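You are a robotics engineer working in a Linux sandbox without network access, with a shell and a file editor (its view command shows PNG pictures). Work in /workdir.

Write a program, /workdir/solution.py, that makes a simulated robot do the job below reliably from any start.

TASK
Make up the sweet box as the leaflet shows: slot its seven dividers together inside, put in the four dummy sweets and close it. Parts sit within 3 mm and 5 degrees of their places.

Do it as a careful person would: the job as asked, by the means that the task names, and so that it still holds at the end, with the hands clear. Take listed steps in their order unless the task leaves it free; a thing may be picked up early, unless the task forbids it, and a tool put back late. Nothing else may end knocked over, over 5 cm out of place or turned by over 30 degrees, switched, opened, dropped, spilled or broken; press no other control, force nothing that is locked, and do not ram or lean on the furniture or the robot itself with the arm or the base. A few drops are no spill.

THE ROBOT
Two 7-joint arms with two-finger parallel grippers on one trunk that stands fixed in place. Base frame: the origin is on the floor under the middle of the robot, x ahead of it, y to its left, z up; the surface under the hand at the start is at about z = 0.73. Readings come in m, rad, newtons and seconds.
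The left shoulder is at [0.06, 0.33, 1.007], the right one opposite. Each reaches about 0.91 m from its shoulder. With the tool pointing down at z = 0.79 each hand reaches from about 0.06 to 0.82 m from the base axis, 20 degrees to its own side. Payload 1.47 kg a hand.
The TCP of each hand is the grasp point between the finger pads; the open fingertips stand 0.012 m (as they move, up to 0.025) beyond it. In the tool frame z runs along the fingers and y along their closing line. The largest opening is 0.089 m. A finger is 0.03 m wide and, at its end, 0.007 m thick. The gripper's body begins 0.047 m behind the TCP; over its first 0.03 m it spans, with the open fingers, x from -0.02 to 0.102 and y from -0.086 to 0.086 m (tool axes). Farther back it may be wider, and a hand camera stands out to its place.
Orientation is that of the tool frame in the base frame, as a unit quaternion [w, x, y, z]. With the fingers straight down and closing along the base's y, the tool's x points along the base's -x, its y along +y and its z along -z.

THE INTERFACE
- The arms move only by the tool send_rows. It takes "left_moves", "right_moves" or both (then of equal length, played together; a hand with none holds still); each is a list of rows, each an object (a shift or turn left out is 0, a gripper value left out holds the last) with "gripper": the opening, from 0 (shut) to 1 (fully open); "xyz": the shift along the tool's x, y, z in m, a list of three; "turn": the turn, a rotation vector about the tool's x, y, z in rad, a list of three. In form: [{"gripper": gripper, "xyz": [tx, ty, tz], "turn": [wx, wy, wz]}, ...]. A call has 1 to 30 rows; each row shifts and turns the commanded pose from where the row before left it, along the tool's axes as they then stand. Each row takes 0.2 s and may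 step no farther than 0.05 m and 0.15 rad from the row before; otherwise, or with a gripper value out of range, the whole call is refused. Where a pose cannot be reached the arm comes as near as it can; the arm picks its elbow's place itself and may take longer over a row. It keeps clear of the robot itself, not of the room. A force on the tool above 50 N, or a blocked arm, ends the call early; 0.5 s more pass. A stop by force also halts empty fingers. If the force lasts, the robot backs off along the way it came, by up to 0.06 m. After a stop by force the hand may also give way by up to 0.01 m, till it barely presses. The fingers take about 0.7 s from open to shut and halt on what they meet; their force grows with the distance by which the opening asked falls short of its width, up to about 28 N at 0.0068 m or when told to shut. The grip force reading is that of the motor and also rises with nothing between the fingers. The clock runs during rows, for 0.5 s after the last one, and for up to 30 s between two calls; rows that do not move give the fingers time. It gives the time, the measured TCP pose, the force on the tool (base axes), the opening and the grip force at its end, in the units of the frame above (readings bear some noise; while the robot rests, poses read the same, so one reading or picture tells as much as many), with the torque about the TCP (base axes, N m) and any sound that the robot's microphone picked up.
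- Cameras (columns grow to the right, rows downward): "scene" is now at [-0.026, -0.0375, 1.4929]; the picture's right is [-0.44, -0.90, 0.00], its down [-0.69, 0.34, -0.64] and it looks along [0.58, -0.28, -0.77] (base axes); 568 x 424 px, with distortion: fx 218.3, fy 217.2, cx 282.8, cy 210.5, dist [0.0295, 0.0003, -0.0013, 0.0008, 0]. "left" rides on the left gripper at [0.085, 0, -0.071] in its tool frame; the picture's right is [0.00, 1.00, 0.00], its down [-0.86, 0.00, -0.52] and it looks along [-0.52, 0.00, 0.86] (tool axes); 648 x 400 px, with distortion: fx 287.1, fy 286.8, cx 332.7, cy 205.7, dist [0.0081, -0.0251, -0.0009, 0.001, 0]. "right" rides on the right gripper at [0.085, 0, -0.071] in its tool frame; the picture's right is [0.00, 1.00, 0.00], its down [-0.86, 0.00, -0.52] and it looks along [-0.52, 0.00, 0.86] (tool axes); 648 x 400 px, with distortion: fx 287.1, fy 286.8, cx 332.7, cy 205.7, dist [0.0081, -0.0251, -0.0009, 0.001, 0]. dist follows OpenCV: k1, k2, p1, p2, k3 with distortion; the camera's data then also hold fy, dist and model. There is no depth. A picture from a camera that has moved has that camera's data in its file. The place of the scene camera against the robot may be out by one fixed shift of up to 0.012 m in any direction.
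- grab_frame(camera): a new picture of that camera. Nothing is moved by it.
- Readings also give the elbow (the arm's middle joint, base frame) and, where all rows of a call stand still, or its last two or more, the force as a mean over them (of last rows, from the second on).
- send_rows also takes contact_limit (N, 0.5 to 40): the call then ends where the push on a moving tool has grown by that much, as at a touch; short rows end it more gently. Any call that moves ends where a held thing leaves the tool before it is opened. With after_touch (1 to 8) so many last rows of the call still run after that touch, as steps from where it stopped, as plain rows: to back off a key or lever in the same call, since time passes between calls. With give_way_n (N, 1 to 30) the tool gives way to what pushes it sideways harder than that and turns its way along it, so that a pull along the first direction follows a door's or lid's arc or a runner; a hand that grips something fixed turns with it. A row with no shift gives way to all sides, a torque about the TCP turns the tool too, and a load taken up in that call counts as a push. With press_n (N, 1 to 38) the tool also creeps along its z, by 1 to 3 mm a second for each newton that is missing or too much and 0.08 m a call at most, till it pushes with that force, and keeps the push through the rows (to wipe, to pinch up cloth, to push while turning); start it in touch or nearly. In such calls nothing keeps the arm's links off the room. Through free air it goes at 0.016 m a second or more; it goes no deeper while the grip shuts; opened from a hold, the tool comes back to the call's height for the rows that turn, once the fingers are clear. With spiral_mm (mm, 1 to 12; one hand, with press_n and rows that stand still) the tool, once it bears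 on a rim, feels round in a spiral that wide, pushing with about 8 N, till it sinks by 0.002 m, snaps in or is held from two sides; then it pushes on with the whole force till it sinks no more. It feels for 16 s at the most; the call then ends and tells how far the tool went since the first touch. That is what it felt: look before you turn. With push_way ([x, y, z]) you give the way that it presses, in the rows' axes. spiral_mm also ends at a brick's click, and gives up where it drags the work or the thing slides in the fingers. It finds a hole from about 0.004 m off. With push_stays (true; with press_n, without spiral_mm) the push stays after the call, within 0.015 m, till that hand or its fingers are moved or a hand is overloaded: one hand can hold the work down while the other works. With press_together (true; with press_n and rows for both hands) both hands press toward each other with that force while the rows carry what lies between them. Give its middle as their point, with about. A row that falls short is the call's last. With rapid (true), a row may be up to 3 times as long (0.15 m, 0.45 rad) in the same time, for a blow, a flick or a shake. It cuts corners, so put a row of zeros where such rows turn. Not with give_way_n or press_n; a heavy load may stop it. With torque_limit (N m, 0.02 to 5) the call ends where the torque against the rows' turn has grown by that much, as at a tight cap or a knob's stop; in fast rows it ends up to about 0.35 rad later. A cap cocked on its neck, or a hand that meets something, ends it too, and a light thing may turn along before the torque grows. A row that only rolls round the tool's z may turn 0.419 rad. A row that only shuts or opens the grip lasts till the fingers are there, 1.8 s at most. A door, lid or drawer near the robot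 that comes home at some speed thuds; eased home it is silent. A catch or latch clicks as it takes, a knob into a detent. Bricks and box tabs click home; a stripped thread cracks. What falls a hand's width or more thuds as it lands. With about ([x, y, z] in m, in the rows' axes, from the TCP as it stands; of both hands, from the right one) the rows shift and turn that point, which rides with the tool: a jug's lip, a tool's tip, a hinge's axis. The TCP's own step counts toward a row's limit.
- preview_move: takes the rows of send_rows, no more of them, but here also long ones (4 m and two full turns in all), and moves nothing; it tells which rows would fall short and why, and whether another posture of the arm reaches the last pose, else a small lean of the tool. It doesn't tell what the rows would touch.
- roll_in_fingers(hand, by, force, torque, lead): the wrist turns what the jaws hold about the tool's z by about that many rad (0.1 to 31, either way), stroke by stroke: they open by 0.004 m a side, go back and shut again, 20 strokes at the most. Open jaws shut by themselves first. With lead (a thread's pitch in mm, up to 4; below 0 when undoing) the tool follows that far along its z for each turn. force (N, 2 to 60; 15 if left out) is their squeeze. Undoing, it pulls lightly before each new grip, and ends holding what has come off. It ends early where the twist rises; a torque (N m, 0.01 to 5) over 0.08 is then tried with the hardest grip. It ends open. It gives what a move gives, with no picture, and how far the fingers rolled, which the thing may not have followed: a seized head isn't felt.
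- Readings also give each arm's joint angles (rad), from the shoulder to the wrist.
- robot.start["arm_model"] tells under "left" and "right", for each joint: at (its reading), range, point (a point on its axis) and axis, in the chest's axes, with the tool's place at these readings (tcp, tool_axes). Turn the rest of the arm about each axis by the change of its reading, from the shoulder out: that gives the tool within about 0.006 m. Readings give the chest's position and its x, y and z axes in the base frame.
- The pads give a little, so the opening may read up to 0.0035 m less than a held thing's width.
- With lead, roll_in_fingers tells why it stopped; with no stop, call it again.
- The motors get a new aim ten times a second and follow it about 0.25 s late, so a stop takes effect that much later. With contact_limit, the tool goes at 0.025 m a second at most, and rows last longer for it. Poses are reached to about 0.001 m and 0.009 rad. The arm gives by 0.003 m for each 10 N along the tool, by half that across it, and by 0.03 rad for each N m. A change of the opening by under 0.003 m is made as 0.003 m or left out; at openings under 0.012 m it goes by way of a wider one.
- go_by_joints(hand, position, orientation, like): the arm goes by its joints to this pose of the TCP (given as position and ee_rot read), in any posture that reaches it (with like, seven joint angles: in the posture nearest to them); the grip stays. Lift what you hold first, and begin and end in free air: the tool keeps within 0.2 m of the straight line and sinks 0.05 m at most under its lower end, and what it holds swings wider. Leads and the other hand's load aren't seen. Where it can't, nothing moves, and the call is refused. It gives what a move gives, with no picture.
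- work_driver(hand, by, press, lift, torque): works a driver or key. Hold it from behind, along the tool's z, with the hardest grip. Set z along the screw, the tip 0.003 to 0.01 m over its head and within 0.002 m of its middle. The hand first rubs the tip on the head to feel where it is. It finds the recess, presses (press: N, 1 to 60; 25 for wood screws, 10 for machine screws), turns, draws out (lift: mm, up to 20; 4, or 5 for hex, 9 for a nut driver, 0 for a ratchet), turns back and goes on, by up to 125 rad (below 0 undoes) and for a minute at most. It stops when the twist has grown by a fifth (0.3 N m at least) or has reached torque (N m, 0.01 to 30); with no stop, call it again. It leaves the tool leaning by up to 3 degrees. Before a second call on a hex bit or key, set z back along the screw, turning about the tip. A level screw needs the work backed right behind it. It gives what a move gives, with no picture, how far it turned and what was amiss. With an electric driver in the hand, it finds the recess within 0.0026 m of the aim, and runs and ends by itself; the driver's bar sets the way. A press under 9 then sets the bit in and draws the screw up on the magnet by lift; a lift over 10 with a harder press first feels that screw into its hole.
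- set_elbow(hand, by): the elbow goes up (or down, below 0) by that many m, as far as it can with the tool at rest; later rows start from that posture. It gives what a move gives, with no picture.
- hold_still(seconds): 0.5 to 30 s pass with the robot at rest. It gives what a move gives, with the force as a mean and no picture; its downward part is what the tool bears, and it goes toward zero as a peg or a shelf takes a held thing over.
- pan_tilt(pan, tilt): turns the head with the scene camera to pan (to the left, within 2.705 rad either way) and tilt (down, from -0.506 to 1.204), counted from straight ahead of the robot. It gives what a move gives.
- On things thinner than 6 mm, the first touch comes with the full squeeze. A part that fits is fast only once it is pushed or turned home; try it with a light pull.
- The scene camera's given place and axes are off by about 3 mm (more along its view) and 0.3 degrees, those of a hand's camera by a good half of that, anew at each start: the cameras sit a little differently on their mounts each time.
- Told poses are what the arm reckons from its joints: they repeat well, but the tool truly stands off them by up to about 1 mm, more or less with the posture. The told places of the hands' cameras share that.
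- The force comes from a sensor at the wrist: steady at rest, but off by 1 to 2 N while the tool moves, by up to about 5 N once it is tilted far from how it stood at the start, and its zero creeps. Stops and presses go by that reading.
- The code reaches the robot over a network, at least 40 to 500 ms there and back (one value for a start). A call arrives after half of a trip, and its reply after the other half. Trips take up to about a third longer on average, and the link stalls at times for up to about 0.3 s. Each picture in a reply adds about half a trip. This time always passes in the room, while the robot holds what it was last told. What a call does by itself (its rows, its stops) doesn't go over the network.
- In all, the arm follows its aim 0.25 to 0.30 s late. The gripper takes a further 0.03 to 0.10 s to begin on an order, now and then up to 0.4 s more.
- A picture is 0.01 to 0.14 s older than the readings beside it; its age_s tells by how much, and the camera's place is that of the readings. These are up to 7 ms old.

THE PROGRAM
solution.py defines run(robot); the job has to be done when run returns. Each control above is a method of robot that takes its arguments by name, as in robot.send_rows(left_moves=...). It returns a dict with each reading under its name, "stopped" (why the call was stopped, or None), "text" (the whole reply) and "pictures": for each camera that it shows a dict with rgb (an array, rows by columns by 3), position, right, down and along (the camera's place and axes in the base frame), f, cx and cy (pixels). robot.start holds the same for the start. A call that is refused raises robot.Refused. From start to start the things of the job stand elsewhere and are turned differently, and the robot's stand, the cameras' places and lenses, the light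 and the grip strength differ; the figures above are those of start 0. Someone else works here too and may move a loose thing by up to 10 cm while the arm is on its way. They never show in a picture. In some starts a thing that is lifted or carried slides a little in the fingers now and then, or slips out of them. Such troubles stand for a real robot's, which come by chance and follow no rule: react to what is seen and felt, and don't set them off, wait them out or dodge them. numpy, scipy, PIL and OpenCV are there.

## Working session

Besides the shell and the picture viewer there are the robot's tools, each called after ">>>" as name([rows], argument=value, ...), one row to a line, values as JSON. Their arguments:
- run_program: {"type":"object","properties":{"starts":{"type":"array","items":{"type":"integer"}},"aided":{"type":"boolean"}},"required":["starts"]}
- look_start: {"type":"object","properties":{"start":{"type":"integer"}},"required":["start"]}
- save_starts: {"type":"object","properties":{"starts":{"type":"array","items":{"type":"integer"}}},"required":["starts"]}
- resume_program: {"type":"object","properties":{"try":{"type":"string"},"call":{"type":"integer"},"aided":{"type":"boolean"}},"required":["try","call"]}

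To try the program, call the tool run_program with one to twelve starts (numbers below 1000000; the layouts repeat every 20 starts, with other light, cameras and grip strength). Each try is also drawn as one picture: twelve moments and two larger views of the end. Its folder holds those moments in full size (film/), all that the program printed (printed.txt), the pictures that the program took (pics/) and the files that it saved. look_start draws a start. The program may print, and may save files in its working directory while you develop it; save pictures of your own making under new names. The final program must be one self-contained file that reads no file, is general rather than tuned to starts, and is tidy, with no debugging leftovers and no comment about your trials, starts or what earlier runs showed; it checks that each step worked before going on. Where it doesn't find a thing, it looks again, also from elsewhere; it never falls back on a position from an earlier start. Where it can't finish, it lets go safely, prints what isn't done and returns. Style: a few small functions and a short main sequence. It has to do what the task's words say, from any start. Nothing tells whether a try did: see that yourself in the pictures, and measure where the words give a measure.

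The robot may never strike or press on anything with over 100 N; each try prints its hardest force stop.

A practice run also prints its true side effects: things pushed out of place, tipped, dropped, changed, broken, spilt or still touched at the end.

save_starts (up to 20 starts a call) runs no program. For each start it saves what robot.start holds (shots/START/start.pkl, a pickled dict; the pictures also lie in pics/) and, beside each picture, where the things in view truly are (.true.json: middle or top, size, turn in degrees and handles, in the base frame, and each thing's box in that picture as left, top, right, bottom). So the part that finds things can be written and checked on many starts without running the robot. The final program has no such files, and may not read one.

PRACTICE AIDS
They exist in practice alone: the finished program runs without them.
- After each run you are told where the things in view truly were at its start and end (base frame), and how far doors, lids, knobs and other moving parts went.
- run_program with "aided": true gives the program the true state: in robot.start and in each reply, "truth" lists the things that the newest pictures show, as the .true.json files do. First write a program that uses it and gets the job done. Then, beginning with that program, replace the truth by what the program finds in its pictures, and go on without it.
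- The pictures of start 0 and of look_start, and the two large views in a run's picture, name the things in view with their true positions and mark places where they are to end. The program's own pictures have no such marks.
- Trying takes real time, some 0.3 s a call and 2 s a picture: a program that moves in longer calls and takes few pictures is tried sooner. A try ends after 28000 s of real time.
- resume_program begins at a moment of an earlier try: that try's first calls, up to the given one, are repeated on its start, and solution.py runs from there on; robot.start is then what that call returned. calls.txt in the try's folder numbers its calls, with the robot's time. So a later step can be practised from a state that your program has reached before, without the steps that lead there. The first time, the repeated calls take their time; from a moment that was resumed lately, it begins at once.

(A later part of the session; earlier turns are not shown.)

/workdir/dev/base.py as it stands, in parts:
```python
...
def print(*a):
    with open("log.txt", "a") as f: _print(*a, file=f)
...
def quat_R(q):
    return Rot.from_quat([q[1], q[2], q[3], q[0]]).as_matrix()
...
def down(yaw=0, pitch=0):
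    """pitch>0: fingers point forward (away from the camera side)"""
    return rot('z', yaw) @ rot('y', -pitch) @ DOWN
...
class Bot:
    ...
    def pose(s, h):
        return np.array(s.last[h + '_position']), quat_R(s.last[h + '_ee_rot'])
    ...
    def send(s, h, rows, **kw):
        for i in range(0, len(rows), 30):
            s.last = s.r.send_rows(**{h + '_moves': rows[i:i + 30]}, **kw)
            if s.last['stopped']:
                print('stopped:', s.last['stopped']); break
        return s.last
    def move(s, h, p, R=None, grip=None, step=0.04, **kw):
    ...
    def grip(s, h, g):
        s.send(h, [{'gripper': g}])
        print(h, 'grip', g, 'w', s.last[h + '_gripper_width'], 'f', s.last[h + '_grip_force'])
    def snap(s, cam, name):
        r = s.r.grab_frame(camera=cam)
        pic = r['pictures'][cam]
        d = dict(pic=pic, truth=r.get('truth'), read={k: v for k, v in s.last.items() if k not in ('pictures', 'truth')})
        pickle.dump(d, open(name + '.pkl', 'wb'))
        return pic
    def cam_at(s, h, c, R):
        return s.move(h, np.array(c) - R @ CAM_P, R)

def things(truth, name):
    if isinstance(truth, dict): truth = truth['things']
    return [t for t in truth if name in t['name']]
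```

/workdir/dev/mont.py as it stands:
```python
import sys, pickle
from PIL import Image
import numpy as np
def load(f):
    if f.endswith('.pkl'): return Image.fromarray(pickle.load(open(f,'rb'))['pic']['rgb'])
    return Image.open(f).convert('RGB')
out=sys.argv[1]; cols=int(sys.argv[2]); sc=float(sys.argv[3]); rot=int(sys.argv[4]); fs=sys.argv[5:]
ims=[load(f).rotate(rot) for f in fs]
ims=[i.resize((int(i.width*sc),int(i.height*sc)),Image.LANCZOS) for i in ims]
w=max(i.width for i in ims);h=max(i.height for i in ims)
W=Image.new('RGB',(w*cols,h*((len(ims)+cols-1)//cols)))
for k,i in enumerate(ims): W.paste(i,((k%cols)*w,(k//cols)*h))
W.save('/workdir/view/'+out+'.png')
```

```bash
cd /workdir/dev; cat > ex4.py <<'EOF'
SH = {'left': np.array([0.06, 0.33]), 'right': np.array([0.06, -0.33])}
SG = {'left': 1, 'right': -1}
def settle(b, h, p, R):
    for i in range(5):
        b.send(h, [{'xyz': [0, 0, 0]}])
        p0, R0 = b.pose(h)
        e = np.array(p) - p0; rv = Rot.from_matrix(R0.T @ R).as_rotvec()
        if abs(e).max() < 0.00055 and abs(rv).max() < 0.0055: break
        b.send(h, [{'xyz': (R0.T @ e * 0.8).tolist(), 'turn': (rv * 0.8).tolist()}])
    print('  settle', i, (e * 1e3).round(1), np.degrees(rv).round(2))
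def push(b, h, d, lim, step=0.003):
    n = max(1, int(np.ceil(d / step)))
    b.send(h, [{'xyz': [0, 0, d / n]}] * n, contact_limit=lim)
    print('  push', b.last[h + '_position'], b.last[h + '_ft_force'], b.last[h + '_torque'], [l for l in b.last['text'].split('\n') if 'sound' in l or 'heard' in l])
def tru(b, name):
    r = b.r.grab_frame(camera='scene')
    for t in things(r['truth'], name): print('   T', t)
def best(*pts):
    return min(SH, key=lambda h: max(np.linalg.norm(np.array(p)[:2] - SH[h]) for p in pts))
def park(b, h):
    p, R = b.pose(h)
    b.move(h, [p[0], p[1], max(p[2], 0.9)])
    b.move(h, [0.33, SG[h] * 0.45, 1.0], down(SG[h] * 45))
def run(robot):
    b = Bot(robot)
    tr = robot.start['truth']
    box = np.array([t for t in tr if t['name'] == 'sweet box'][0]['centre'])
    longs = things(tr, 'long div'); shorts = things(tr, 'short div')
    h = best(box + [0.034, 0.05, 0], box + [0.034, -0.05, 0], *[t['centre'] for t in longs])
    o = 'left' if h == 'right' else 'right'
    park(b, o); s = SG[h]
    TIP = 0.0245
    for k, t in enumerate(longs + shorts):
        c = t['centre']; R = down(s * 90); depth = 0.011 if k < 3 else 0.008
        b.move(h, [c[0], c[1], 0.83], R, grip=0.25)
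        if k in (0, 3): b.snap(h, f'rack{k}')
        b.move(h, [c[0], c[1], 0.763 - depth + TIP], R)
        settle(b, h, [c[0], c[1], 0.763 - depth + TIP], R)
        b.grip(h, 0)
        b.move(h, [c[0], c[1], 0.83], R)
        if k < 3: g = box + [(k - 1) * 0.034, 0, 0]
        else: g = box + [0, (k - 4.5) * 0.034, 0]; R = down(0)
        z = 0.772 + 0.003 + 0.024 - depth + TIP
        b.move(h, [g[0], g[1], 0.83], R)
        b.move(h, [g[0], g[1], z], R)
        settle(b, h, [g[0], g[1], z], R)
        b.snap(h, f'over{k}')
        push(b, h, 0.04, 4)
        b.grip(h, 0.16)
        b.move(h, [g[0], g[1], 0.81], R)
        b.snap(h, f'after{k}')
        if k >= 3:
            b.grip(h, 0)
            push(b, h, 0.03, 5)
            b.move(h, [g[0], g[1], 0.82], R)
    tru(b, 'divider')
    cells = {'blue': [(0.017, 0.034), (-0.017, -0.034)], 'green': [(0.017, -0.034), (-0.017, 0.034)]}
    for k, t in enumerate(things(tr, 'dummy')):
        c = np.array(t['centre'])
        h2 = best(c, box)
        if h2 != h: park(b, h); h = h2
        g = box[:2] + cells[t['name'].split()[0]].pop()
        R = down(0); top = t['foot_top_z'][1]
        b.move(h, [c[0], c[1], 0.85], R, grip=0.5)
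        b.snap(h, f'sweet{k}')
        b.move(h, [c[0], c[1], top - 0.008 + TIP], R)
        b.grip(h, 0.2)
        b.move(h, [c[0], c[1], 0.83], R)
        b.move(h, [g[0], g[1], 0.83], R)
        settle(b, h, [g[0], g[1], 0.82], R)
        b.snap(h, f'sover{k}')
        push(b, h, 0.04, 3)
        b.grip(h, 0.4)
        b.move(h, [g[0], g[1], 0.84], R)
    b.snap(h, 'filled')
    tru(b, 'dummy')
    t = things(tr, 'lid')[0]; c = np.array(t['centre'])
    if h != 'right': park(b, h); h = 'right'
    R = down(-((-t['yaw']) % 180))
    b.move(h, [c[0], c[1], 0.86], R, grip=0.5)
    b.snap(h, 'lid')
    b.move(h, [c[0], c[1], 0.81], R)
    push(b, h, 0.04, 2)
    b.send(h, [{'xyz': [0, 0, -0.004]}])
    b.grip(h, 0)
    b.snap(h, 'lidgrip')
    b.move(h, [c[0], c[1], 0.85], R)
    b.move(h, [box[0], box[1], 0.85], down(-90))
    settle(b, h, [box[0], box[1], 0.83], down(-90))
    b.snap(h, 'lidover')
    push(b, h, 0.05, 6)
    b.grip(h, 0.5)
    b.move(h, [box[0], box[1], 0.88], down(-90))
    b.snap(h, 'done')
    tru(b, '')
    park(b, h)
EOF
cat base.py ex4.py > ../solution.py
```

```text
(no output)
```

>>> run_program(starts=[1], aided=true)

```text
start 1: the program ran to its end; ended at 290 s after 262 calls; force stops 0; side effects: none; picture: runs/007_start1/film.png
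truly, at the start (base frame, m): long divider middle [0.378, 0.13, 0.751], turned -90.0 degrees; long divider middle [0.486, 0.13, 0.751], turned -90.0 degrees; long divider middle [0.558, 0.13, 0.751], turned -90.0 degrees; short divider middle [0.342, 0.13, 0.751], turned -90.0 degrees; short divider middle [0.414, 0.13, 0.751], turned -90.0 degrees; short divider middle [0.45, 0.13, 0.751], turned -90.0 degrees; short divider middle [0.522, 0.13, 0.751], turned -90.0 degrees; green dummy sweet middle [0.56, -0.286, 0.753], turned 13.0 degrees; blue dummy sweet middle [0.537, -0.046, 0.753], turned 13.0 degrees; green dummy sweet middle [0.555, -0.179, 0.753], turned 78.0 degrees; blue dummy sweet middle [0.588, -0.015, 0.753], turned -34.0 degrees; window lid middle [0.368, -0.359, 0.758], turned -99.0 degrees; sweet box middle [0.415, -0.105, 0.755], turned -90.0 degrees; divider board middle [0.45, -0.105, 0.739], turned -90.0 degrees; sweet box leaflet middle [0.73, -0.068, 0.863], turned -93.0 degrees
truly, at the end (base frame, m): long divider middle [0.382, -0.105, 0.754], turned -90.0 degrees; long divider middle [0.416, -0.106, 0.754], turned -90.0 degrees; long divider middle [0.45, -0.106, 0.754], turned -90.0 degrees; short divider middle [0.416, -0.156, 0.754], turned 179.0 degrees; short divider middle [0.416, -0.122, 0.754], turned 180.0 degrees; short divider middle [0.416, -0.088, 0.754], turned 180.0 degrees; short divider middle [0.416, -0.054, 0.754], turned 180.0 degrees; green dummy sweet middle [0.399, -0.071, 0.756], turned 10.0 degrees; blue dummy sweet middle [0.399, -0.137, 0.756], turned 11.0 degrees; green dummy sweet middle [0.433, -0.139, 0.756], turned 79.0 degrees; blue dummy sweet middle [0.434, -0.071, 0.756], turned -33.0 degrees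; window lid middle [0.416, -0.105, 0.773], turned -91.0 degrees; sweet box middle [0.416, -0.105, 0.755], turned -90.0 degrees
```

```bash
cd /workdir; grep -v ' move ' $(ls -d runs/* | tail -1)/log.txt | cut -c1-150 | sed 's/the force on the tool changed by as much as was asked.*/touch/'
```

```text
  settle 0 [-0.1  0.   0. ] [0. 0. 0.]
left grip 0 w 0.0019 f 17.4
  settle 2 [-0.5 -0.2  0. ] [-0.24 -0.08 -0.16]
stopped: stopped in row 13 (left hand): touch
  push [0.3818, -0.1056, 0.7797] [-0.4, 0.3, 0.6] [-0.05, -0.08, 0.01] []
left grip 0.16 w 0.0141 f 0.0
  settle 0 [0.3 0.2 0.2] [-0.08  0.08  0.  ]
left grip 0 w 0.0019 f 17.0
  settle 4 [ 0.6 -0.1  0.2] [-0.24 -0.24 -0.16]
stopped: stopped in row 14 (left hand): touch
  push [0.4152, -0.1054, 0.7795] [-0.1, 0.5, 0.8] [-0.07, -0.04, 0.0] []
left grip 0.16 w 0.0141 f 0.1
  settle 1 [-0.4 -0.3 -0.4] [ 0.24 -0.08  0.  ]
left grip 0 w 0.0019 f 17.1
  settle 1 [ 0.2 -0.1  0.3] [-0.08  0.24 -0.16]
stopped: stopped in row 14 (left hand): touch
  push [0.4489, -0.1057, 0.7799] [-0.3, 0.4, 0.8] [-0.09, -0.05, 0.0] []
left grip 0.16 w 0.0141 f 0.0
  settle 0 [-0.5  0.2 -0.2] [-0.08  0.24  0.  ]
left grip 0 w 0.0019 f 17.1
  settle 4 [ 0.3 -0.6 -0.1] [ 0.23 -0.11  0.  ]
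stopped: stopped in row 11 (left hand): touch
  push [0.4156, -0.1559, 0.7908] [0.3, -0.1, 0.9] [-0.01, 0.05, 0.01] []
left grip 0.16 w 0.0137 f 0.0
left grip 0 w 0.0 f 16.9
stopped: stopped in row 8 (left hand): touch
  push [0.4148, -0.1557, 0.7904] [0.0, -0.5, 0.7] [0.04, 0.0, 0.01] []
  settle 4 [ 0.2  0.2 -0.5] [-0.24 -0.24  0.  ]
left grip 0 w 0.0019 f 17.4
  settle 4 [0.3 0.  0.5] [ 0.23 -0.34  0.11]
stopped: stopped in row 11 (left hand): touch
  push [0.4153, -0.1223, 0.7907] [-0.2, -0.4, 1.3] [0.03, -0.04, 0.0] []
left grip 0.16 w 0.0137 f 0.0
left grip 0 w 0.0 f 17.4
stopped: stopped in row 9 (left hand): touch
  push [0.4152, -0.1221, 0.7905] [-0.3, -0.3, 1.2] [0.01, -0.05, 0.0] []
  settle 0 [-0.3 -0.5  0.1] [-0.08  0.24  0.16]
left grip 0 w 0.0019 f 16.7
  settle 4 [ 0.1 -0.4  0.2] [ 0.11 -0.23 -0.23]
stopped: stopped in row 11 (left hand): touch
  push [0.4154, -0.0882, 0.7907] [-0.1, -0.4, 1.3] [0.07, -0.02, 0.01] []
left grip 0.16 w 0.0141 f 0.3
left grip 0 w 0.0 f 17.4
stopped: stopped in row 8 (left hand): touch
  push [0.4147, -0.0877, 0.7905] [-0.3, 0.2, 0.8] [-0.01, -0.03, 0.0] []
  settle 0 [-0.1  0.5  0.2] [ 0.08  0.08 -0.16]
left grip 0 w 0.0019 f 17.4
  settle 0 [-0.1  0.3 -0.1] [0.11 0.   0.11]
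stopped: stopped in row 11 (left hand): touch
  push [0.415, -0.0545, 0.7906] [-0.4, -0.1, 0.7] [-0.01, -0.06, 0.01] []
left grip 0.16 w 0.0141 f 0.0
left grip 0 w 0.0 f 16.8
stopped: stopped in row 8 (left hand): touch
  push [0.4148, -0.0538, 0.7903] [-0.1, -0.2, 0.8] [0.01, -0.04, 0.01] []
   T {'name': 'long divider', 'centre': [0.381, -0.106, 0.754], 'size': [0.175, 0.002, 0.024], 'yaw': -90.0, 'tilt': 0, 'foot_top_z': [0.742, 0.766]}
   T {'name': 'long divider', 'centre': [0.415, -0.106, 0.754], 'size': [0.175, 0.002, 0.024], 'yaw': -90.0, 'tilt': 0, 'foot_top_z': [0.742, 0.766]}
   T {'name': 'long divider', 'centre': [0.449, -0.106, 0.754], 'size': [0.175, 0.002, 0.024], 'yaw': -90.0, 'tilt': 0, 'foot_top_z': [0.742, 0.766]}
   T {'name': 'short divider', 'centre': [0.415, -0.156, 0.754], 'size': [0.132, 0.002, 0.024], 'yaw': -180.0, 'tilt': 1, 'foot_top_z': [0.742, 0.766]
   T {'name': 'short divider', 'centre': [0.415, -0.122, 0.754], 'size': [0.132, 0.002, 0.024], 'yaw': -180.0, 'tilt': 0, 'foot_top_z': [0.742, 0.766]
   T {'name': 'short divider', 'centre': [0.415, -0.089, 0.754], 'size': [0.132, 0.002, 0.024], 'yaw': -180.0, 'tilt': 0, 'foot_top_z': [0.742, 0.766]
   T {'name': 'short divider', 'centre': [0.415, -0.054, 0.754], 'size': [0.132, 0.002, 0.024], 'yaw': -180.0, 'tilt': 0, 'foot_top_z': [0.742, 0.766]
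   T {'name': 'divider board', 'centre': [0.45, -0.105, 0.739], 'size': [0.69, 0.29, 0.018], 'yaw': -90.0, 'tilt': 0, 'foot_top_z': [0.73, 0.748]}
right grip 0.2 w 0.0248 f 20.4
  settle 2 [ 0.3  0.5 -0.5] [ 0.    0.   -0.23]
stopped: stopped in row 12 (right hand): touch
  push [0.3977, -0.0709, 0.7911] [0.2, 0.1, 0.9] [0.0, 0.05, 0.0] []
right grip 0.4 w 0.0355 f 0.2
right grip 0.2 w 0.0244 f 20.0
  settle 4 [-0.2 -0.5  0.7] [ 0.23 -0.23 -0.23]
stopped: stopped in row 12 (right hand): touch
  push [0.3983, -0.1392, 0.791] [-0.1, 0.1, 0.7] [-0.01, 0.01, 0.0] []
right grip 0.4 w 0.0355 f 0.0
right grip 0.2 w 0.0244 f 20.1
  settle 4 [-0.1 -0.1  0. ] [0.23 0.23 0.34]
stopped: stopped in row 12 (right hand): touch
  push [0.4326, -0.1392, 0.7911] [0.2, 0.2, 1.1] [-0.01, 0.0, 0.0] []
right grip 0.4 w 0.0355 f 0.1
right grip 0.2 w 0.0248 f 20.6
  settle 3 [-0.3 -0.1  0.1] [0.11 0.   0.  ]
stopped: stopped in row 12 (right hand): touch
  push [0.432, -0.0713, 0.7911] [0.3, 0.4, 1.0] [-0.05, 0.02, 0.0] []
right grip 0.4 w 0.0355 f 0.0
   T {'name': 'green dummy sweet', 'centre': [0.398, -0.071, 0.756], 'size': [0.027, 0.027, 0.028], 'yaw': 10.0, 'tilt': 0, 'foot_top_z': [0.742, 0.76
   T {'name': 'blue dummy sweet', 'centre': [0.398, -0.138, 0.756], 'size': [0.027, 0.027, 0.028], 'yaw': 11.0, 'tilt': 0, 'foot_top_z': [0.742, 0.769
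   T {'name': 'green dummy sweet', 'centre': [0.432, -0.139, 0.756], 'size': [0.027, 0.027, 0.028], 'yaw': 79.0, 'tilt': 0, 'foot_top_z': [0.742, 0.76
   T {'name': 'blue dummy sweet', 'centre': [0.433, -0.071, 0.756], 'size': [0.027, 0.027, 0.028], 'yaw': -33.0, 'tilt': 0, 'foot_top_z': [0.742, 0.76
stopped: stopped in row 11 (right hand): touch
  push [0.3688, -0.3591, 0.7841] [-0.1, -0.1, 0.3] [-0.01, 0.0, 0.0] []
right grip 0 w 0.0181 f 20.5
  settle 4 [ 0.1 -0.7  0.6] [-0.08  0.24 -0.  ]
stopped: stopped in row 12 (right hand): touch
  push [0.4159, -0.1046, 0.803] [-0.3, 0.1, 1.1] [-0.13, 0.09, 0.0] []
right grip 0.5 w 0.044 f 0.1
   T {'name': 'long divider', 'centre': [0.382, -0.105, 0.754], 'size': [0.175, 0.002, 0.024], 'yaw': -90.0, 'tilt': 0, 'foot_top_z': [0.742, 0.766]}
   T {'name': 'long divider', 'centre': [0.416, -0.106, 0.754], 'size': [0.175, 0.002, 0.024], 'yaw': -90.0, 'tilt': 0, 'foot_top_z': [0.742, 0.766]}
   T {'name': 'long divider', 'centre': [0.45, -0.106, 0.754], 'size': [0.175, 0.002, 0.024], 'yaw': -90.0, 'tilt': 0, 'foot_top_z': [0.742, 0.766]}
   T {'name': 'short divider', 'centre': [0.416, -0.156, 0.754], 'size': [0.132, 0.002, 0.024], 'yaw': 179.0, 'tilt': 2, 'foot_top_z': [0.742, 0.766]}
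   T {'name': 'short divider', 'centre': [0.416, -0.122, 0.754], 'size': [0.132, 0.002, 0.024], 'yaw': 180.0, 'tilt': 0, 'foot_top_z': [0.742, 0.766]}
   T {'name': 'short divider', 'centre': [0.416, -0.088, 0.754], 'size': [0.132, 0.002, 0.024], 'yaw': 180.0, 'tilt': 0, 'foot_top_z': [0.742, 0.766]}
   T {'name': 'short divider', 'centre': [0.416, -0.054, 0.754], 'size': [0.132, 0.002, 0.024], 'yaw': 180.0, 'tilt': 0, 'foot_top_z': [0.742, 0.766]}
   T {'name': 'green dummy sweet', 'centre': [0.399, -0.071, 0.756], 'size': [0.027, 0.027, 0.028], 'yaw': 10.0, 'tilt': 0, 'foot_top_z': [0.742, 0.76
   T {'name': 'blue dummy sweet', 'centre': [0.399, -0.137, 0.756], 'size': [0.027, 0.027, 0.028], 'yaw': 11.0, 'tilt': 0, 'foot_top_z': [0.742, 0.769
   T {'name': 'green dummy sweet', 'centre': [0.433, -0.139, 0.756], 'size': [0.027, 0.027, 0.028], 'yaw': 79.0, 'tilt': 0, 'foot_top_z': [0.742, 0.76
   T {'name': 'blue dummy sweet', 'centre': [0.434, -0.071, 0.756], 'size': [0.027, 0.027, 0.028], 'yaw': -33.0, 'tilt': 0, 'foot_top_z': [0.742, 0.76
   T {'name': 'window lid', 'centre': [0.416, -0.105, 0.773], 'size': [0.188, 0.146, 0.039], 'yaw': -91.0, 'tilt': 0, 'foot_top_z': [0.754, 0.793]}
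   T {'name': 'sweet box', 'centre': [0.416, -0.105, 0.755], 'size': [0.188, 0.146, 0.033], 'yaw': -90.0, 'tilt': 0, 'foot_top_z': [0.739, 0.772]}
   T {'name': 'divider board', 'centre': [0.45, -0.105, 0.739], 'size': [0.69, 0.29, 0.018], 'yaw': -90.0, 'tilt': 0, 'foot_top_z': [0.73, 0.748]}
   T {'name': 'sweet box leaflet', 'centre': [0.73, -0.068, 0.863], 'size': [0.42, 0.193, 0.265], 'yaw': -93.0, 'tilt': 0, 'foot_top_z': [0.73, 0.995]
```

```bash
cd /workdir/runs/007_start1; python3 ../../dev/mont.py a 3 1 180 rack0.pkl over1.pkl over4.pkl after4.pkl sweet1.pkl sover2.pkl lid.pkl lidover.pkl done.pkl
```

```text
(no output)
```

View /workdir/view/a.png

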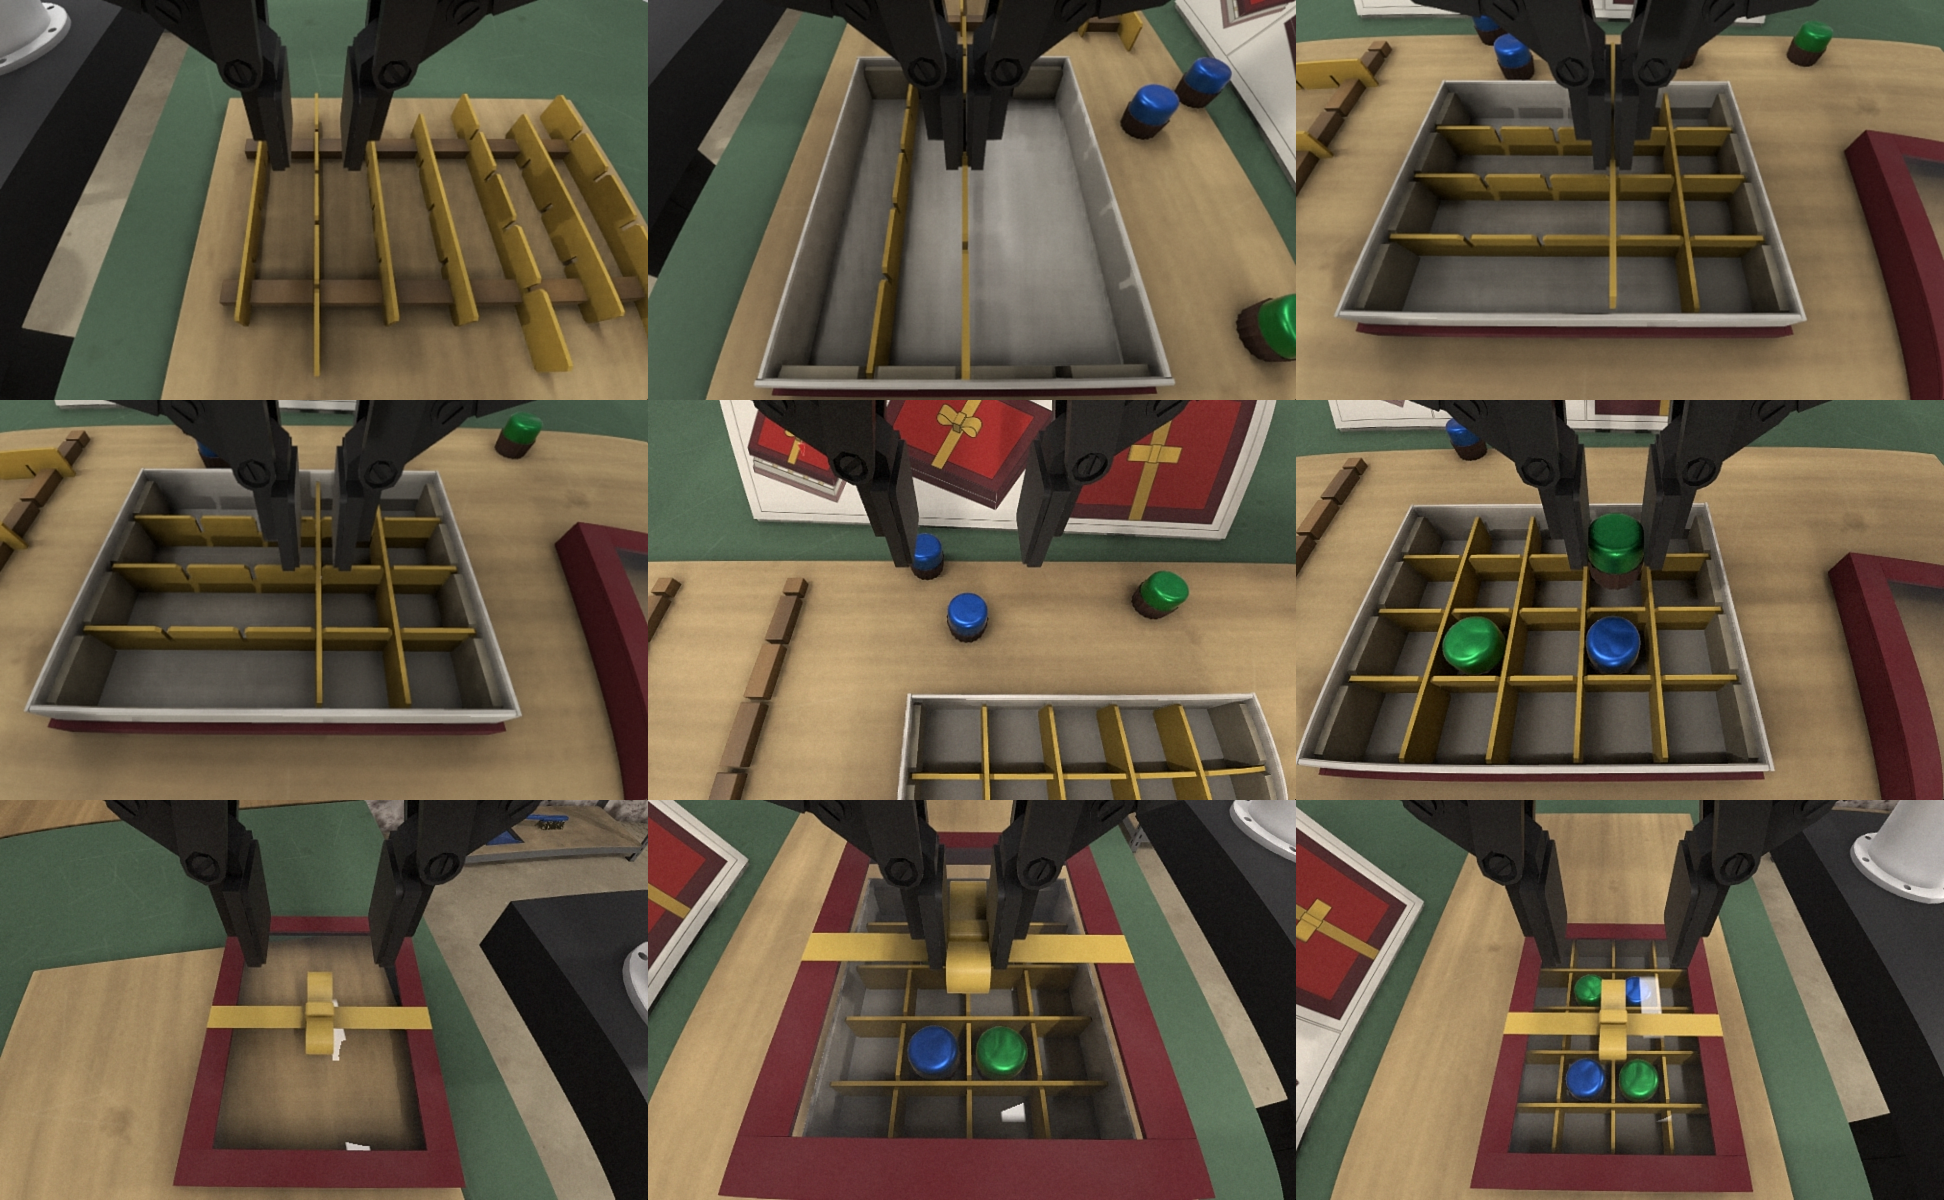

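```bash
cd /workdir/dev; cat > spy.py <<'EOF'
class Spy:
    """Development wrapper: logs every call with its readings and the truth."""
    def __init__(s, robot):
        s._r = robot; s.start = robot.start; s.Refused = robot.Refused; s._n = 0
        s._f = open('trace.jsonl', 'w'); s._log('start', {}, robot.start)
    def _log(s, name, kw, r):
        d = {k: v for k, v in r.items() if k not in ('pictures', 'arm_model', 'text')}
        s._f.write(json.dumps(dict(n=s._n, call=name, kw=kw, r=d), default=lambda o: np.asarray(o).tolist()) + '\n'); s._f.flush()
    def __getattr__(s, name):
        f = getattr(s._r, name)
        def g(**kw):
            r = f(**kw); s._n += 1; s._log(name, kw, r); return r
        return g
EOF
python3 - <<'EOF'
s=open('/workdir/dev/ex4.py').read()
s=s.replace("    b = Bot(robot)\n","    robot = Spy(robot)\n    b = Bot(robot)\n")
s=s.replace("    park(b, o); s = SG[h]\n","""    park(b, 'left'); s = SG[h]
    lf = things(tr, 'leaflet'); leaf = np.array(lf[0]['centre']) if lf else box + [0.33, 0, 0]
    b.cam_at('right', [leaf[0] - 0.25, leaf[1] - 0.14, 1.02], down(0, 20)); b.snap('right', 'leaf_4')
    b.move('right', [box[0], box[1] - 0.1, 1.0], down(0))
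    park(b, o)
""")
s=s.replace("        b.move(h, [c[0], c[1], 0.83], R)\n        if k < 3","        b.move(h, [c[0], c[1], 0.83], R)\n        b.snap(h, f'held{k}')\n        box = np.array(([t for t in b.r.grab_frame(camera='scene')['truth'] if t['name'] == 'sweet box'] or [dict(centre=box)])[0]['centre'])\n        if k < 3")
open('/workdir/dev/ex5.py','w').write(s)
EOF
cat base.py spy.py ex5.py > ../solution.py
```

```text
(no output)
```

>>> run_program(starts=[2,5,6,9,15,18], aided=true)

```text
start 2: the program ran to its end; ended at 285 s after 271 calls; force stops 0; side effects: none; picture: runs/008_start2/film.png
truly, at the start (base frame, m): long divider middle [0.328, 0.08, 0.751], turned -90.0 degrees; long divider middle [0.436, 0.08, 0.751], turned -90.0 degrees; long divider middle [0.508, 0.08, 0.751], turned -90.0 degrees; short divider middle [0.292, 0.08, 0.751], turned -90.0 degrees; short divider middle [0.364, 0.08, 0.751], turned -90.0 degrees; short divider middle [0.4, 0.08, 0.751], turned -90.0 degrees; short divider middle [0.472, 0.08, 0.751], turned -90.0 degrees; green dummy sweet middle [0.535, -0.341, 0.753], turned 69.0 degrees; blue dummy sweet middle [0.506, -0.276, 0.753], turned 46.0 degrees; green dummy sweet middle [0.5, -0.185, 0.753], turned 90.0 degrees; blue dummy sweet middle [0.512, -0.11, 0.753], turned 124.0 degrees; window lid middle [0.373, -0.43, 0.758], turned -177.0 degrees; sweet box middle [0.365, -0.155, 0.755], turned -90.0 degrees; divider board middle [0.4, -0.155, 0.739], turned -90.0 degrees; sweet box leaflet middle [0.692, -0.156, 0.863], turned -97.0 degrees
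truly, at the end (base frame, m): long divider middle [0.332, -0.154, 0.754], turned -90.0 degrees; long divider middle [0.366, -0.154, 0.754], turned -90.0 degrees; long divider middle [0.4, -0.154, 0.754], turned -90.0 degrees; short divider middle [0.366, -0.205, 0.754], turned 0.0 degrees; short divider middle [0.366, -0.171, 0.754], turned 0.0 degrees; short divider middle [0.367, -0.137, 0.754], turned 0.0 degrees; short divider middle [0.367, -0.103, 0.754], turned 0.0 degrees; green dummy sweet middle [0.348, -0.12, 0.756], turned 67.0 degrees; blue dummy sweet middle [0.349, -0.188, 0.756], turned 45.0 degrees; green dummy sweet middle [0.383, -0.188, 0.756], turned 89.0 degrees; blue dummy sweet middle [0.383, -0.12, 0.756], turned 124.0 degrees; window lid middle [0.366, -0.154, 0.773], turned -90.0 degrees; sweet box middle [0.366, -0.154, 0.755], turned -90.0 degrees; divider board middle [0.4, -0.155, 0.739], turned -90.0 degrees

start 5: the program ran to its end; ended at 334 s after 277 calls; force stops 0; side effects: none; picture: runs/008_start5/film.png
truly, at the start (base frame, m): long divider middle [0.328, 0.08, 0.751], turned -90.0 degrees; long divider middle [0.436, 0.08, 0.751], turned -90.0 degrees; long divider middle [0.508, 0.08, 0.751], turned -90.0 degrees; short divider middle [0.292, 0.08, 0.751], turned -90.0 degrees; short divider middle [0.364, 0.08, 0.751], turned -90.0 degrees; short divider middle [0.4, 0.08, 0.751], turned -90.0 degrees; short divider middle [0.472, 0.08, 0.751], turned -90.0 degrees; green dummy sweet middle [0.5, -0.065, 0.753], turned 90.0 degrees; blue dummy sweet middle [0.488, -0.229, 0.753], turned -180.0 degrees; green dummy sweet middle [0.534, -0.169, 0.753], turned 13.0 degrees; blue dummy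 sweet middle [0.5, -0.125, 0.753], turned 90.0 degrees; window lid middle [0.385, -0.388, 0.758], turned -105.0 degrees; sweet box middle [0.365, -0.155, 0.755], turned -90.0 degrees; divider board middle [0.4, -0.155, 0.739], turned -90.0 degrees; sweet box leaflet middle [0.7, -0.09, 0.863], turned -86.0 degrees
truly, at the end (base frame, m): long divider middle [0.333, -0.153, 0.754], turned -90.0 degrees; long divider middle [0.367, -0.153, 0.754], turned -90.0 degrees; long divider middle [0.401, -0.153, 0.754], turned -90.0 degrees; short divider middle [0.367, -0.204, 0.754], turned 0.0 degrees; short divider middle [0.368, -0.17, 0.754], turned 0.0 degrees; short divider middle [0.367, -0.136, 0.754], turned 0.0 degrees; short divider middle [0.367, -0.103, 0.754], turned 0.0 degrees; green dummy sweet middle [0.351, -0.119, 0.756], turned 90.0 degrees; blue dummy sweet middle [0.351, -0.188, 0.756], turned -180.0 degrees; green dummy sweet middle [0.384, -0.188, 0.756], turned 11.0 degrees; blue dummy sweet middle [0.386, -0.121, 0.756], turned 90.0 degrees; window lid middle [0.367, -0.154, 0.773], turned -90.0 degrees; sweet box middle [0.367, -0.154, 0.755], turned -90.0 degrees; divider board middle [0.4, -0.155, 0.739], turned -90.0 degrees

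start 6: the program ran to its end; ended at 379 s after 257 calls; force stops 0; side effects: none; picture: runs/008_start6/film.png
truly, at the start (base frame, m): long divider middle [0.428, 0.13, 0.751], turned -90.0 degrees; long divider middle [0.536, 0.13, 0.751], turned -90.0 degrees; long divider middle [0.608, 0.13, 0.751], turned -90.0 degrees; short divider middle [0.392, 0.13, 0.751], turned -90.0 degrees; short divider middle [0.464, 0.13, 0.751], turned -90.0 degrees; short divider middle [0.5, 0.13, 0.751], turned -90.0 degrees; short divider middle [0.572, 0.13, 0.751], turned -90.0 degrees; green dummy sweet middle [0.6, -0.015, 0.753], turned 90.0 degrees; blue dummy sweet middle [0.625, -0.251, 0.753], turned -118.0 degrees; green dummy sweet middle [0.6, -0.135, 0.753], turned 90.0 degrees; blue dummy sweet middle [0.631, -0.092, 0.753], turned 164.0 degrees; window lid middle [0.43, -0.361, 0.758], turned 21.0 degrees; sweet box middle [0.465, -0.105, 0.755], turned -90.0 degrees; divider board middle [0.5, -0.105, 0.739], turned -90.0 degrees; sweet box leaflet middle [0.762, -0.037, 0.863], turned -91.0 degrees
truly, at the end (base frame, m): long divider middle [0.432, -0.106, 0.754], turned -90.0 degrees; long divider middle [0.466, -0.106, 0.754], turned -90.0 degrees; long divider middle [0.5, -0.106, 0.754], turned -90.0 degrees; short divider middle [0.466, -0.157, 0.754], turned 180.0 degrees; short divider middle [0.466, -0.123, 0.754], turned 180.0 degrees; short divider middle [0.466, -0.089, 0.754], turned -180.0 degrees; short divider middle [0.465, -0.055, 0.754], turned -180.0 degrees; green dummy sweet middle [0.448, -0.072, 0.756], turned 90.0 degrees; blue dummy sweet middle [0.449, -0.14, 0.756], turned -117.0 degrees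; green dummy sweet middle [0.483, -0.14, 0.756], turned 90.0 degrees; blue dummy sweet middle [0.483, -0.072, 0.756], turned 164.0 degrees; window lid middle [0.466, -0.106, 0.773], turned 90.0 degrees; sweet box middle [0.465, -0.106, 0.755], turned -90.0 degrees

start 9: the program ran to its end; ended at 318 s after 271 calls; force stops 0; side effects: none; picture: runs/008_start9/film.png
truly, at the start (base frame, m): long divider middle [0.478, 0.18, 0.751], turned -90.0 degrees; long divider middle [0.586, 0.18, 0.751], turned -90.0 degrees; long divider middle [0.658, 0.18, 0.751], turned -90.0 degrees; short divider middle [0.442, 0.18, 0.751], turned -90.0 degrees; short divider middle [0.514, 0.18, 0.751], turned -90.0 degrees; short divider middle [0.55, 0.18, 0.751], turned -90.0 degrees; short divider middle [0.622, 0.18, 0.751], turned -90.0 degrees; green dummy sweet middle [0.65, 0.035, 0.753], turned 90.0 degrees; blue dummy sweet middle [0.637, -0.21, 0.753], turned -37.0 degrees; green dummy sweet middle [0.634, -0.151, 0.753], turned -134.0 degrees; blue dummy sweet middle [0.65, -0.025, 0.753], turned 90.0 degrees; window lid middle [0.484, -0.308, 0.758], turned 143.0 degrees; sweet box middle [0.515, -0.055, 0.755], turned -90.0 degrees; divider board middle [0.55, -0.055, 0.739], turned -90.0 degrees; sweet box leaflet middle [0.822, -0.087, 0.863], turned -87.0 degrees
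truly, at the end (base frame, m): long divider middle [0.483, -0.056, 0.754], turned -90.0 degrees; long divider middle [0.517, -0.056, 0.754], turned -90.0 degrees; long divider middle [0.551, -0.055, 0.754], turned -90.0 degrees; short divider middle [0.517, -0.106, 0.754], turned -180.0 degrees; short divider middle [0.517, -0.072, 0.754], turned -180.0 degrees; short divider middle [0.517, -0.038, 0.754], turned -180.0 degrees; short divider middle [0.517, -0.004, 0.754], turned -180.0 degrees; green dummy sweet middle [0.5, -0.021, 0.756], turned 90.0 degrees; blue dummy sweet middle [0.569, -0.211, 0.753], turned -38.0 degrees; green dummy sweet middle [0.533, -0.089, 0.756], turned -135.0 degrees; blue dummy sweet middle [0.533, -0.019, 0.756], turned 90.0 degrees; window lid middle [0.516, -0.055, 0.773], turned 90.0 degrees

start 15: the program ran to its end; ended at 336 s after 284 calls; force stops 0; side effects: none; picture: runs/008_start15/film.png
truly, at the start (base frame, m): long divider middle [0.428, 0.23, 0.751], turned -90.0 degrees; long divider middle [0.536, 0.23, 0.751], turned -90.0 degrees; long divider middle [0.608, 0.23, 0.751], turned -90.0 degrees; short divider middle [0.392, 0.23, 0.751], turned -90.0 degrees; short divider middle [0.464, 0.23, 0.751], turned -90.0 degrees; short divider middle [0.5, 0.23, 0.751], turned -90.0 degrees; short divider middle [0.572, 0.23, 0.751], turned -90.0 degrees; green dummy sweet middle [0.597, 0.048, 0.753], turned -152.0 degrees; blue dummy sweet middle [0.636, -0.106, 0.753], turned -149.0 degrees; green dummy sweet middle [0.631, -0.193, 0.753], turned 58.0 degrees; blue dummy sweet middle [0.636, -0.002, 0.753], turned -30.0 degrees; window lid middle [0.416, -0.223, 0.758], turned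 -177.0 degrees; sweet box middle [0.465, -0.005, 0.755], turned -90.0 degrees; divider board middle [0.5, -0.005, 0.739], turned -90.0 degrees; sweet box leaflet middle [0.803, -0.038, 0.863], turned -85.0 degrees
truly, at the end (base frame, m): long divider middle [0.427, -0.004, 0.754], turned -90.0 degrees; long divider middle [0.461, -0.004, 0.754], turned -90.0 degrees; long divider middle [0.495, -0.004, 0.754], turned -90.0 degrees; short divider middle [0.461, -0.055, 0.754], turned 180.0 degrees; short divider middle [0.461, -0.021, 0.754], turned 180.0 degrees; short divider middle [0.461, 0.013, 0.754], turned 180.0 degrees; short divider middle [0.462, 0.047, 0.754], turned 180.0 degrees; green dummy sweet middle [0.443, 0.029, 0.756], turned -153.0 degrees; blue dummy sweet middle [0.443, -0.038, 0.756], turned -152.0 degrees; green dummy sweet middle [0.477, -0.038, 0.756], turned 62.0 degrees; blue dummy sweet middle [0.477, 0.03, 0.756], turned -28.0 degrees; window lid middle [0.462, -0.004, 0.773], turned -90.0 degrees

start 18: the program ran to its end; ended at 306 s after 275 calls; force stops 0; side effects: none; picture: runs/008_start18/film.png
truly, at the start (base frame, m): long divider middle [0.378, 0.03, 0.751], turned -90.0 degrees; long divider middle [0.486, 0.03, 0.751], turned -90.0 degrees; long divider middle [0.558, 0.03, 0.751], turned -90.0 degrees; short divider middle [0.342, 0.03, 0.751], turned -90.0 degrees; short divider middle [0.414, 0.03, 0.751], turned -90.0 degrees; short divider middle [0.45, 0.03, 0.751], turned -90.0 degrees; short divider middle [0.522, 0.03, 0.751], turned -90.0 degrees; green dummy sweet middle [0.574, -0.093, 0.753], turned 125.0 degrees; blue dummy sweet middle [0.552, -0.396, 0.753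], turned -172.0 degrees; green dummy sweet middle [0.577, -0.243, 0.753], turned -121.0 degrees; blue dummy sweet middle [0.567, -0.322, 0.753], turned 129.0 degrees; window lid middle [0.428, -0.497, 0.758], turned 93.0 degrees; sweet box middle [0.415, -0.205, 0.755], turned -90.0 degrees; divider board middle [0.45, -0.205, 0.739], turned -90.0 degrees; sweet box leaflet middle [0.752, -0.195, 0.863], turned -93.0 degrees
truly, at the end (base frame, m): long divider middle [0.383, -0.205, 0.754], turned -90.0 degrees; long divider middle [0.417, -0.205, 0.754], turned -90.0 degrees; long divider middle [0.451, -0.205, 0.754], turned -90.0 degrees; short divider middle [0.417, -0.256, 0.754], turned 0.0 degrees; short divider middle [0.417, -0.222, 0.754], turned 0.0 degrees; short divider middle [0.417, -0.188, 0.754], turned 0.0 degrees; short divider middle [0.417, -0.154, 0.754], turned 0.0 degrees; green dummy sweet middle [0.399, -0.171, 0.756], turned 124.0 degrees; blue dummy sweet middle [0.4, -0.24, 0.756], turned -171.0 degrees; green dummy sweet middle [0.433, -0.24, 0.756], turned -119.0 degrees; blue dummy sweet middle [0.433, -0.171, 0.756], turned 132.0 degrees; window lid middle [0.417, -0.205, 0.773], turned 90.0 degrees; sweet box middle [0.416, -0.205, 0.755], turned -90.0 degrees; divider board middle [0.45, -0.205, 0.739], turned -90.0 degrees
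```

```bash
cd /workdir/dev; cat > events.py <<'EOF'
import json,sys,numpy as np
from base import quat_R
def load(run): return [json.loads(l) for l in open(f'/workdir/runs/{run}/trace.jsonl')]
def events(run,verbose=False):
    L=load(run); st={}; known=[]; out=[]
    for e in L:
        r=e['r']
        st.update({k:v for k,v in r.items() if k!='truth'})
        if r.get('stopped') and 'as was asked' not in r['stopped']: out.append((e['n'],'STOP',r['stopped'][:150]))
        for k in r:
            if 'sound' in k or 'heard' in k or 'micro' in k: out.append((e['n'],k,r[k]))
        T=r.get('truth')
        if not T: continue
        held=None
        for h in('left','right'):
            if st[h+'_grip_force']>5 and st[h+'_gripper_width']>0.001:
                p=np.array(st[h+'_position']);R=quat_R(st[h+'_ee_rot'])
                c=[t for t in T if np.linalg.norm(np.array(t['centre'])-p-R[:,2]*0.03)<0.016 and t['name']!='sweet box']
                if c:
                    t=min(c,key=lambda t:np.linalg.norm(np.array(t['centre'])-p-R[:,2]*0.028)); held=t
                    o=R.T@(np.array(t['centre'])-p)*1e3
                    key=(h,t['name']); 
                    if st.get('ref') is None or st['ref'][0]!=key: st['ref']=(key,o,t['tilt'])
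                    elif abs(o-st['ref'][1]).max()>1.6 or abs(t['tilt']-st['ref'][2])>1:
                        out.append((e['n'],'slide',t['name'],st['ref'][1].round(1).tolist(),'->',o.round(1).tolist(),st['ref'][2],'->',t['tilt'],'z',p[2])); st['ref']=(key,o,t['tilt'])
        if all(st[h+'_grip_force']<5 for h in('left','right')): st['ref']=None
        for t in T:
            if t is held: continue
            same=[k for k in known if k['name']==t['name'] and np.linalg.norm(np.array(k['centre'])-t['centre'])<0.003]
            if same: same[0].update(t); continue
            known.append(dict(t))
            near=min(np.linalg.norm(np.array(st[h+'_position'])-t['centre']) for h in('left','right'))
            if e['n']>0 and (near>0.045 or verbose): out.append((e['n'],'new',t['name'],t['centre'],t['yaw'],t['tilt'],'hand dist %.3f'%near, 't',st['clock']))
    return out
if __name__=='__main__':
    for run in sys.argv[1:]:
        print('==',run)
        for o in events(run): print('  ',*o)
EOF
python3 events.py 008_start{2,5,6,9,15,18} | cut -c1-170 | head -80
```

```text
== 008_start2
== 008_start5
   78 slide short divider [0.2, 0.9, 28.2] -> [-0.3, -0.8, 28.4] 0 -> 0 z 0.7904
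== 008_start6
== 008_start9
   193 new blue dummy sweet [0.569, -0.211, 0.753] -38.0 0 hand dist 0.074 t 227.8
== 008_start15
   94 slide short divider [-0.8, 1.1, 27.6] -> [0.5, -0.5, 27.6] 0 -> 0 z 0.8146
   171 slide short divider [-0.4, 1.0, 28.9] -> [0.0, -0.9, 28.5] 0 -> 1 z 0.8155
== 008_start18
   90 slide short divider [-0.2, -0.2, 28.1] -> [-1.8, 0.4, 27.9] 1 -> 0 z 0.8289
   101 new short divider [0.416, -0.257, 0.754] 1.0 1 hand dist 0.056 t 106.0
   125 new short divider [0.416, -0.223, 0.754] 0.0 0 hand dist 0.057 t 132.7
   147 slide short divider [0.1, -0.1, 28.5] -> [-0.7, 0.1, 31.3] 1 -> 0 z 0.8303
```

```bash
cd /workdir/dev; python3 - <<'EOF'
from events import *
L=load('008_start18'); st={}
for e in L:
    r=e['r']; st.update({k:v for k,v in r.items() if k!='truth'})
    if 86<=e['n']<=98 or 142<=e['n']<=154:
        h='right';p=np.array(st[h+'_position']);R=quat_R(st[h+'_ee_rot'])
        c=[t for t in r['truth'] if 'short' in t['name']]
        t=min(c,key=lambda t:np.linalg.norm(np.array(t['centre'])-p))
        print(e['n'],e['call'][:5],len(e['kw'].get('right_moves',[])),p,st[h+'_gripper_width'],(R.T@(np.array(t['centre'])-p)*1e3).round(1),t['yaw'],t['tilt'],t['foot_top_z'],r.get('stopped','')and 'stop')
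L=load('008_start9'); st={}
for e in L:
    r=e['r']; st.update({k:v for k,v in r.items() if k!='truth'})
    if 188<=e['n']<=195:
        print(e['n'],e['call'][:5],st['right_position'],st['left_position'],[t['centre'] for t in r['truth'] if 'blue' in t['name']])
EOF
python3 - <<'EOF'
import pickle,glob,numpy as np,cv2
ims=[]
for f in sorted(glob.glob('/workdir/runs/*/leaf_4.pkl')):
    im=pickle.load(open(f,'rb'))['pic']['rgb'][::-1,::-1]
    ims.append(cv2.resize(im[50:200,230:400],None,fx=1.8,fy=1.8,interpolation=cv2.INTER_CUBIC))
print(len(ims))
cv2.imwrite('/workdir/view/a.png',np.vstack([np.hstack(ims[:5]),np.hstack(ims[5:10])])[...,::-1])
EOF
```

```text
86 send_ 1 [0.3423 0.0302 0.7791] 0.002 [-0.2 -0.2 28.1] -90.0 1 [0.739, 0.763] None
87 send_ 2 [0.3417 0.03   0.8301] 0.002 [ 0.1  0.2 28.1] -90.0 0 [0.79, 0.814] None
88 grab_ 0 [0.3417 0.03   0.8301] 0.002 [ 0.1  0.2 28.1] -90.0 0 [0.79, 0.814] None
89 grab_ 0 [0.3417 0.03   0.8301] 0.002 [ 0.1  0.2 28.1] -90.0 0 [0.79, 0.814] None
90 send_ 14 [ 0.4143 -0.2573  0.8289] 0.002 [-1.8  0.4 27.9] -1.0 0 [0.789, 0.813] None
91 send_ 1 [ 0.4166 -0.2574  0.816 ] 0.002 [-1.4  0.2 28. ] 0.0 0 [0.776, 0.8] None
92 send_ 1 [ 0.4165 -0.2573  0.8159] 0.002 [-1.5  0.1 27.9] 0.0 0 [0.775, 0.8] None
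93 send_ 1 [ 0.4166 -0.2572  0.8159] 0.002 [-1.4  0.  27.9] 0.0 0 [0.775, 0.8] None
94 send_ 1 [ 0.4166 -0.2572  0.8159] 0.002 [-1.4  0.  27.9] 0.0 0 [0.775, 0.8] None
95 send_ 1 [ 0.4155 -0.2567  0.8148] 0.002 [-1.3 -0.1 27.8] 0.0 1 [0.774, 0.799] None
96 send_ 1 [ 0.4156 -0.2566  0.8149] 0.002 [-1.2  0.8 27.9] 0.0 1 [0.774, 0.799] None
97 send_ 1 [ 0.4159 -0.2567  0.8159] 0.002 [-1.2  0.8 27.9] 0.0 0 [0.776, 0.8] None
98 send_ 1 [ 0.4159 -0.2568  0.8158] 0.002 [-1.2  0.9 27.8] 0.0 0 [0.776, 0.8] None
142 send_ 1 [0.4503 0.0301 0.7795] 0.0221 [ 0.  -0.3 28.5] -90.0 0 [0.739, 0.763] None
143 send_ 1 [0.4502 0.03   0.7795] 0.002 [ 0.1 -0.1 28.5] -90.0 1 [0.739, 0.763] None
144 send_ 2 [0.4496 0.0298 0.8296] 0.002 [ 0.1  0.4 28.6] -90.0 1 [0.789, 0.814] None
145 grab_ 0 [0.4496 0.0298 0.8296] 0.002 [ 0.1  0.4 28.6] -90.0 1 [0.789, 0.814] None
146 grab_ 0 [0.4496 0.0298 0.8296] 0.002 [ 0.1  0.4 28.6] -90.0 1 [0.789, 0.814] None
147 send_ 14 [ 0.4163 -0.1891  0.8303] 0.002 [-0.7  0.1 31.3] 0.0 0 [0.787, 0.811] None
148 send_ 1 [ 0.4171 -0.1891  0.8158] 0.002 [-0.9  0.1 30.8] 0.0 0 [0.772, 0.797] None
149 send_ 1 [ 0.417  -0.189   0.8158] 0.002 [-1.   1.  30.8] 0.0 0 [0.772, 0.797] None
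150 send_ 1 [ 0.416  -0.1887  0.8158] 0.002 [-1.   0.7 30.8] 0.0 0 [0.772, 0.797] None
151 send_ 1 [ 0.4161 -0.1887  0.8159] 0.002 [-0.9  0.7 30.9] 0.0 0 [0.772, 0.797] None
152 grab_ 0 [ 0.4161 -0.1887  0.8159] 0.002 [-0.9  0.7 30.9] 0.0 0 [0.772, 0.797] None
153 send_ 14 [ 0.416  -0.1891  0.79  ] 0.002 [-1.   0.1 31. ] 0.0 0 [0.747, 0.771] stop
154 send_ 1 [ 0.4162 -0.1888  0.7908] 0.0139 [-0.7 -0.2 36.8] 0.0 0 [0.742, 0.766] None
188 send_ [0.3299, -0.4492, 1.0006] [0.4977, -0.0206, 0.8396] [[0.637, -0.21, 0.753], [0.65, -0.025, 0.753]]
189 send_ [0.33, -0.4493, 1.0006] [0.498, -0.0204, 0.8998] [[0.637, -0.21, 0.753], [0.65, -0.025, 0.753]]
190 send_ [0.3299, -0.449, 1.0007] [0.3311, 0.4503, 1.0015] [[0.637, -0.21, 0.753], [0.65, -0.025, 0.753]]
191 send_ [0.6358, -0.2101, 0.8489] [0.3312, 0.4499, 1.0016] [[0.637, -0.21, 0.753], [0.65, -0.025, 0.753]]
192 grab_ [0.6358, -0.2101, 0.8489] [0.3312, 0.4499, 1.0016] [[0.637, -0.21, 0.753], [0.65, -0.025, 0.753]]
193 send_ [0.6371, -0.2099, 0.7831] [0.3316, 0.4495, 1.0016] [[0.569, -0.211, 0.753], [0.65, -0.025, 0.753]]
194 send_ [0.6372, -0.21, 0.7831] [0.3317, 0.4495, 1.0017] [[0.569, -0.211, 0.753], [0.65, -0.025, 0.753]]
195 send_ [0.6371, -0.2098, 0.8304] [0.3317, 0.4495, 1.0017] [[0.569, -0.211, 0.753], [0.65, -0.025, 0.753]]
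10
```

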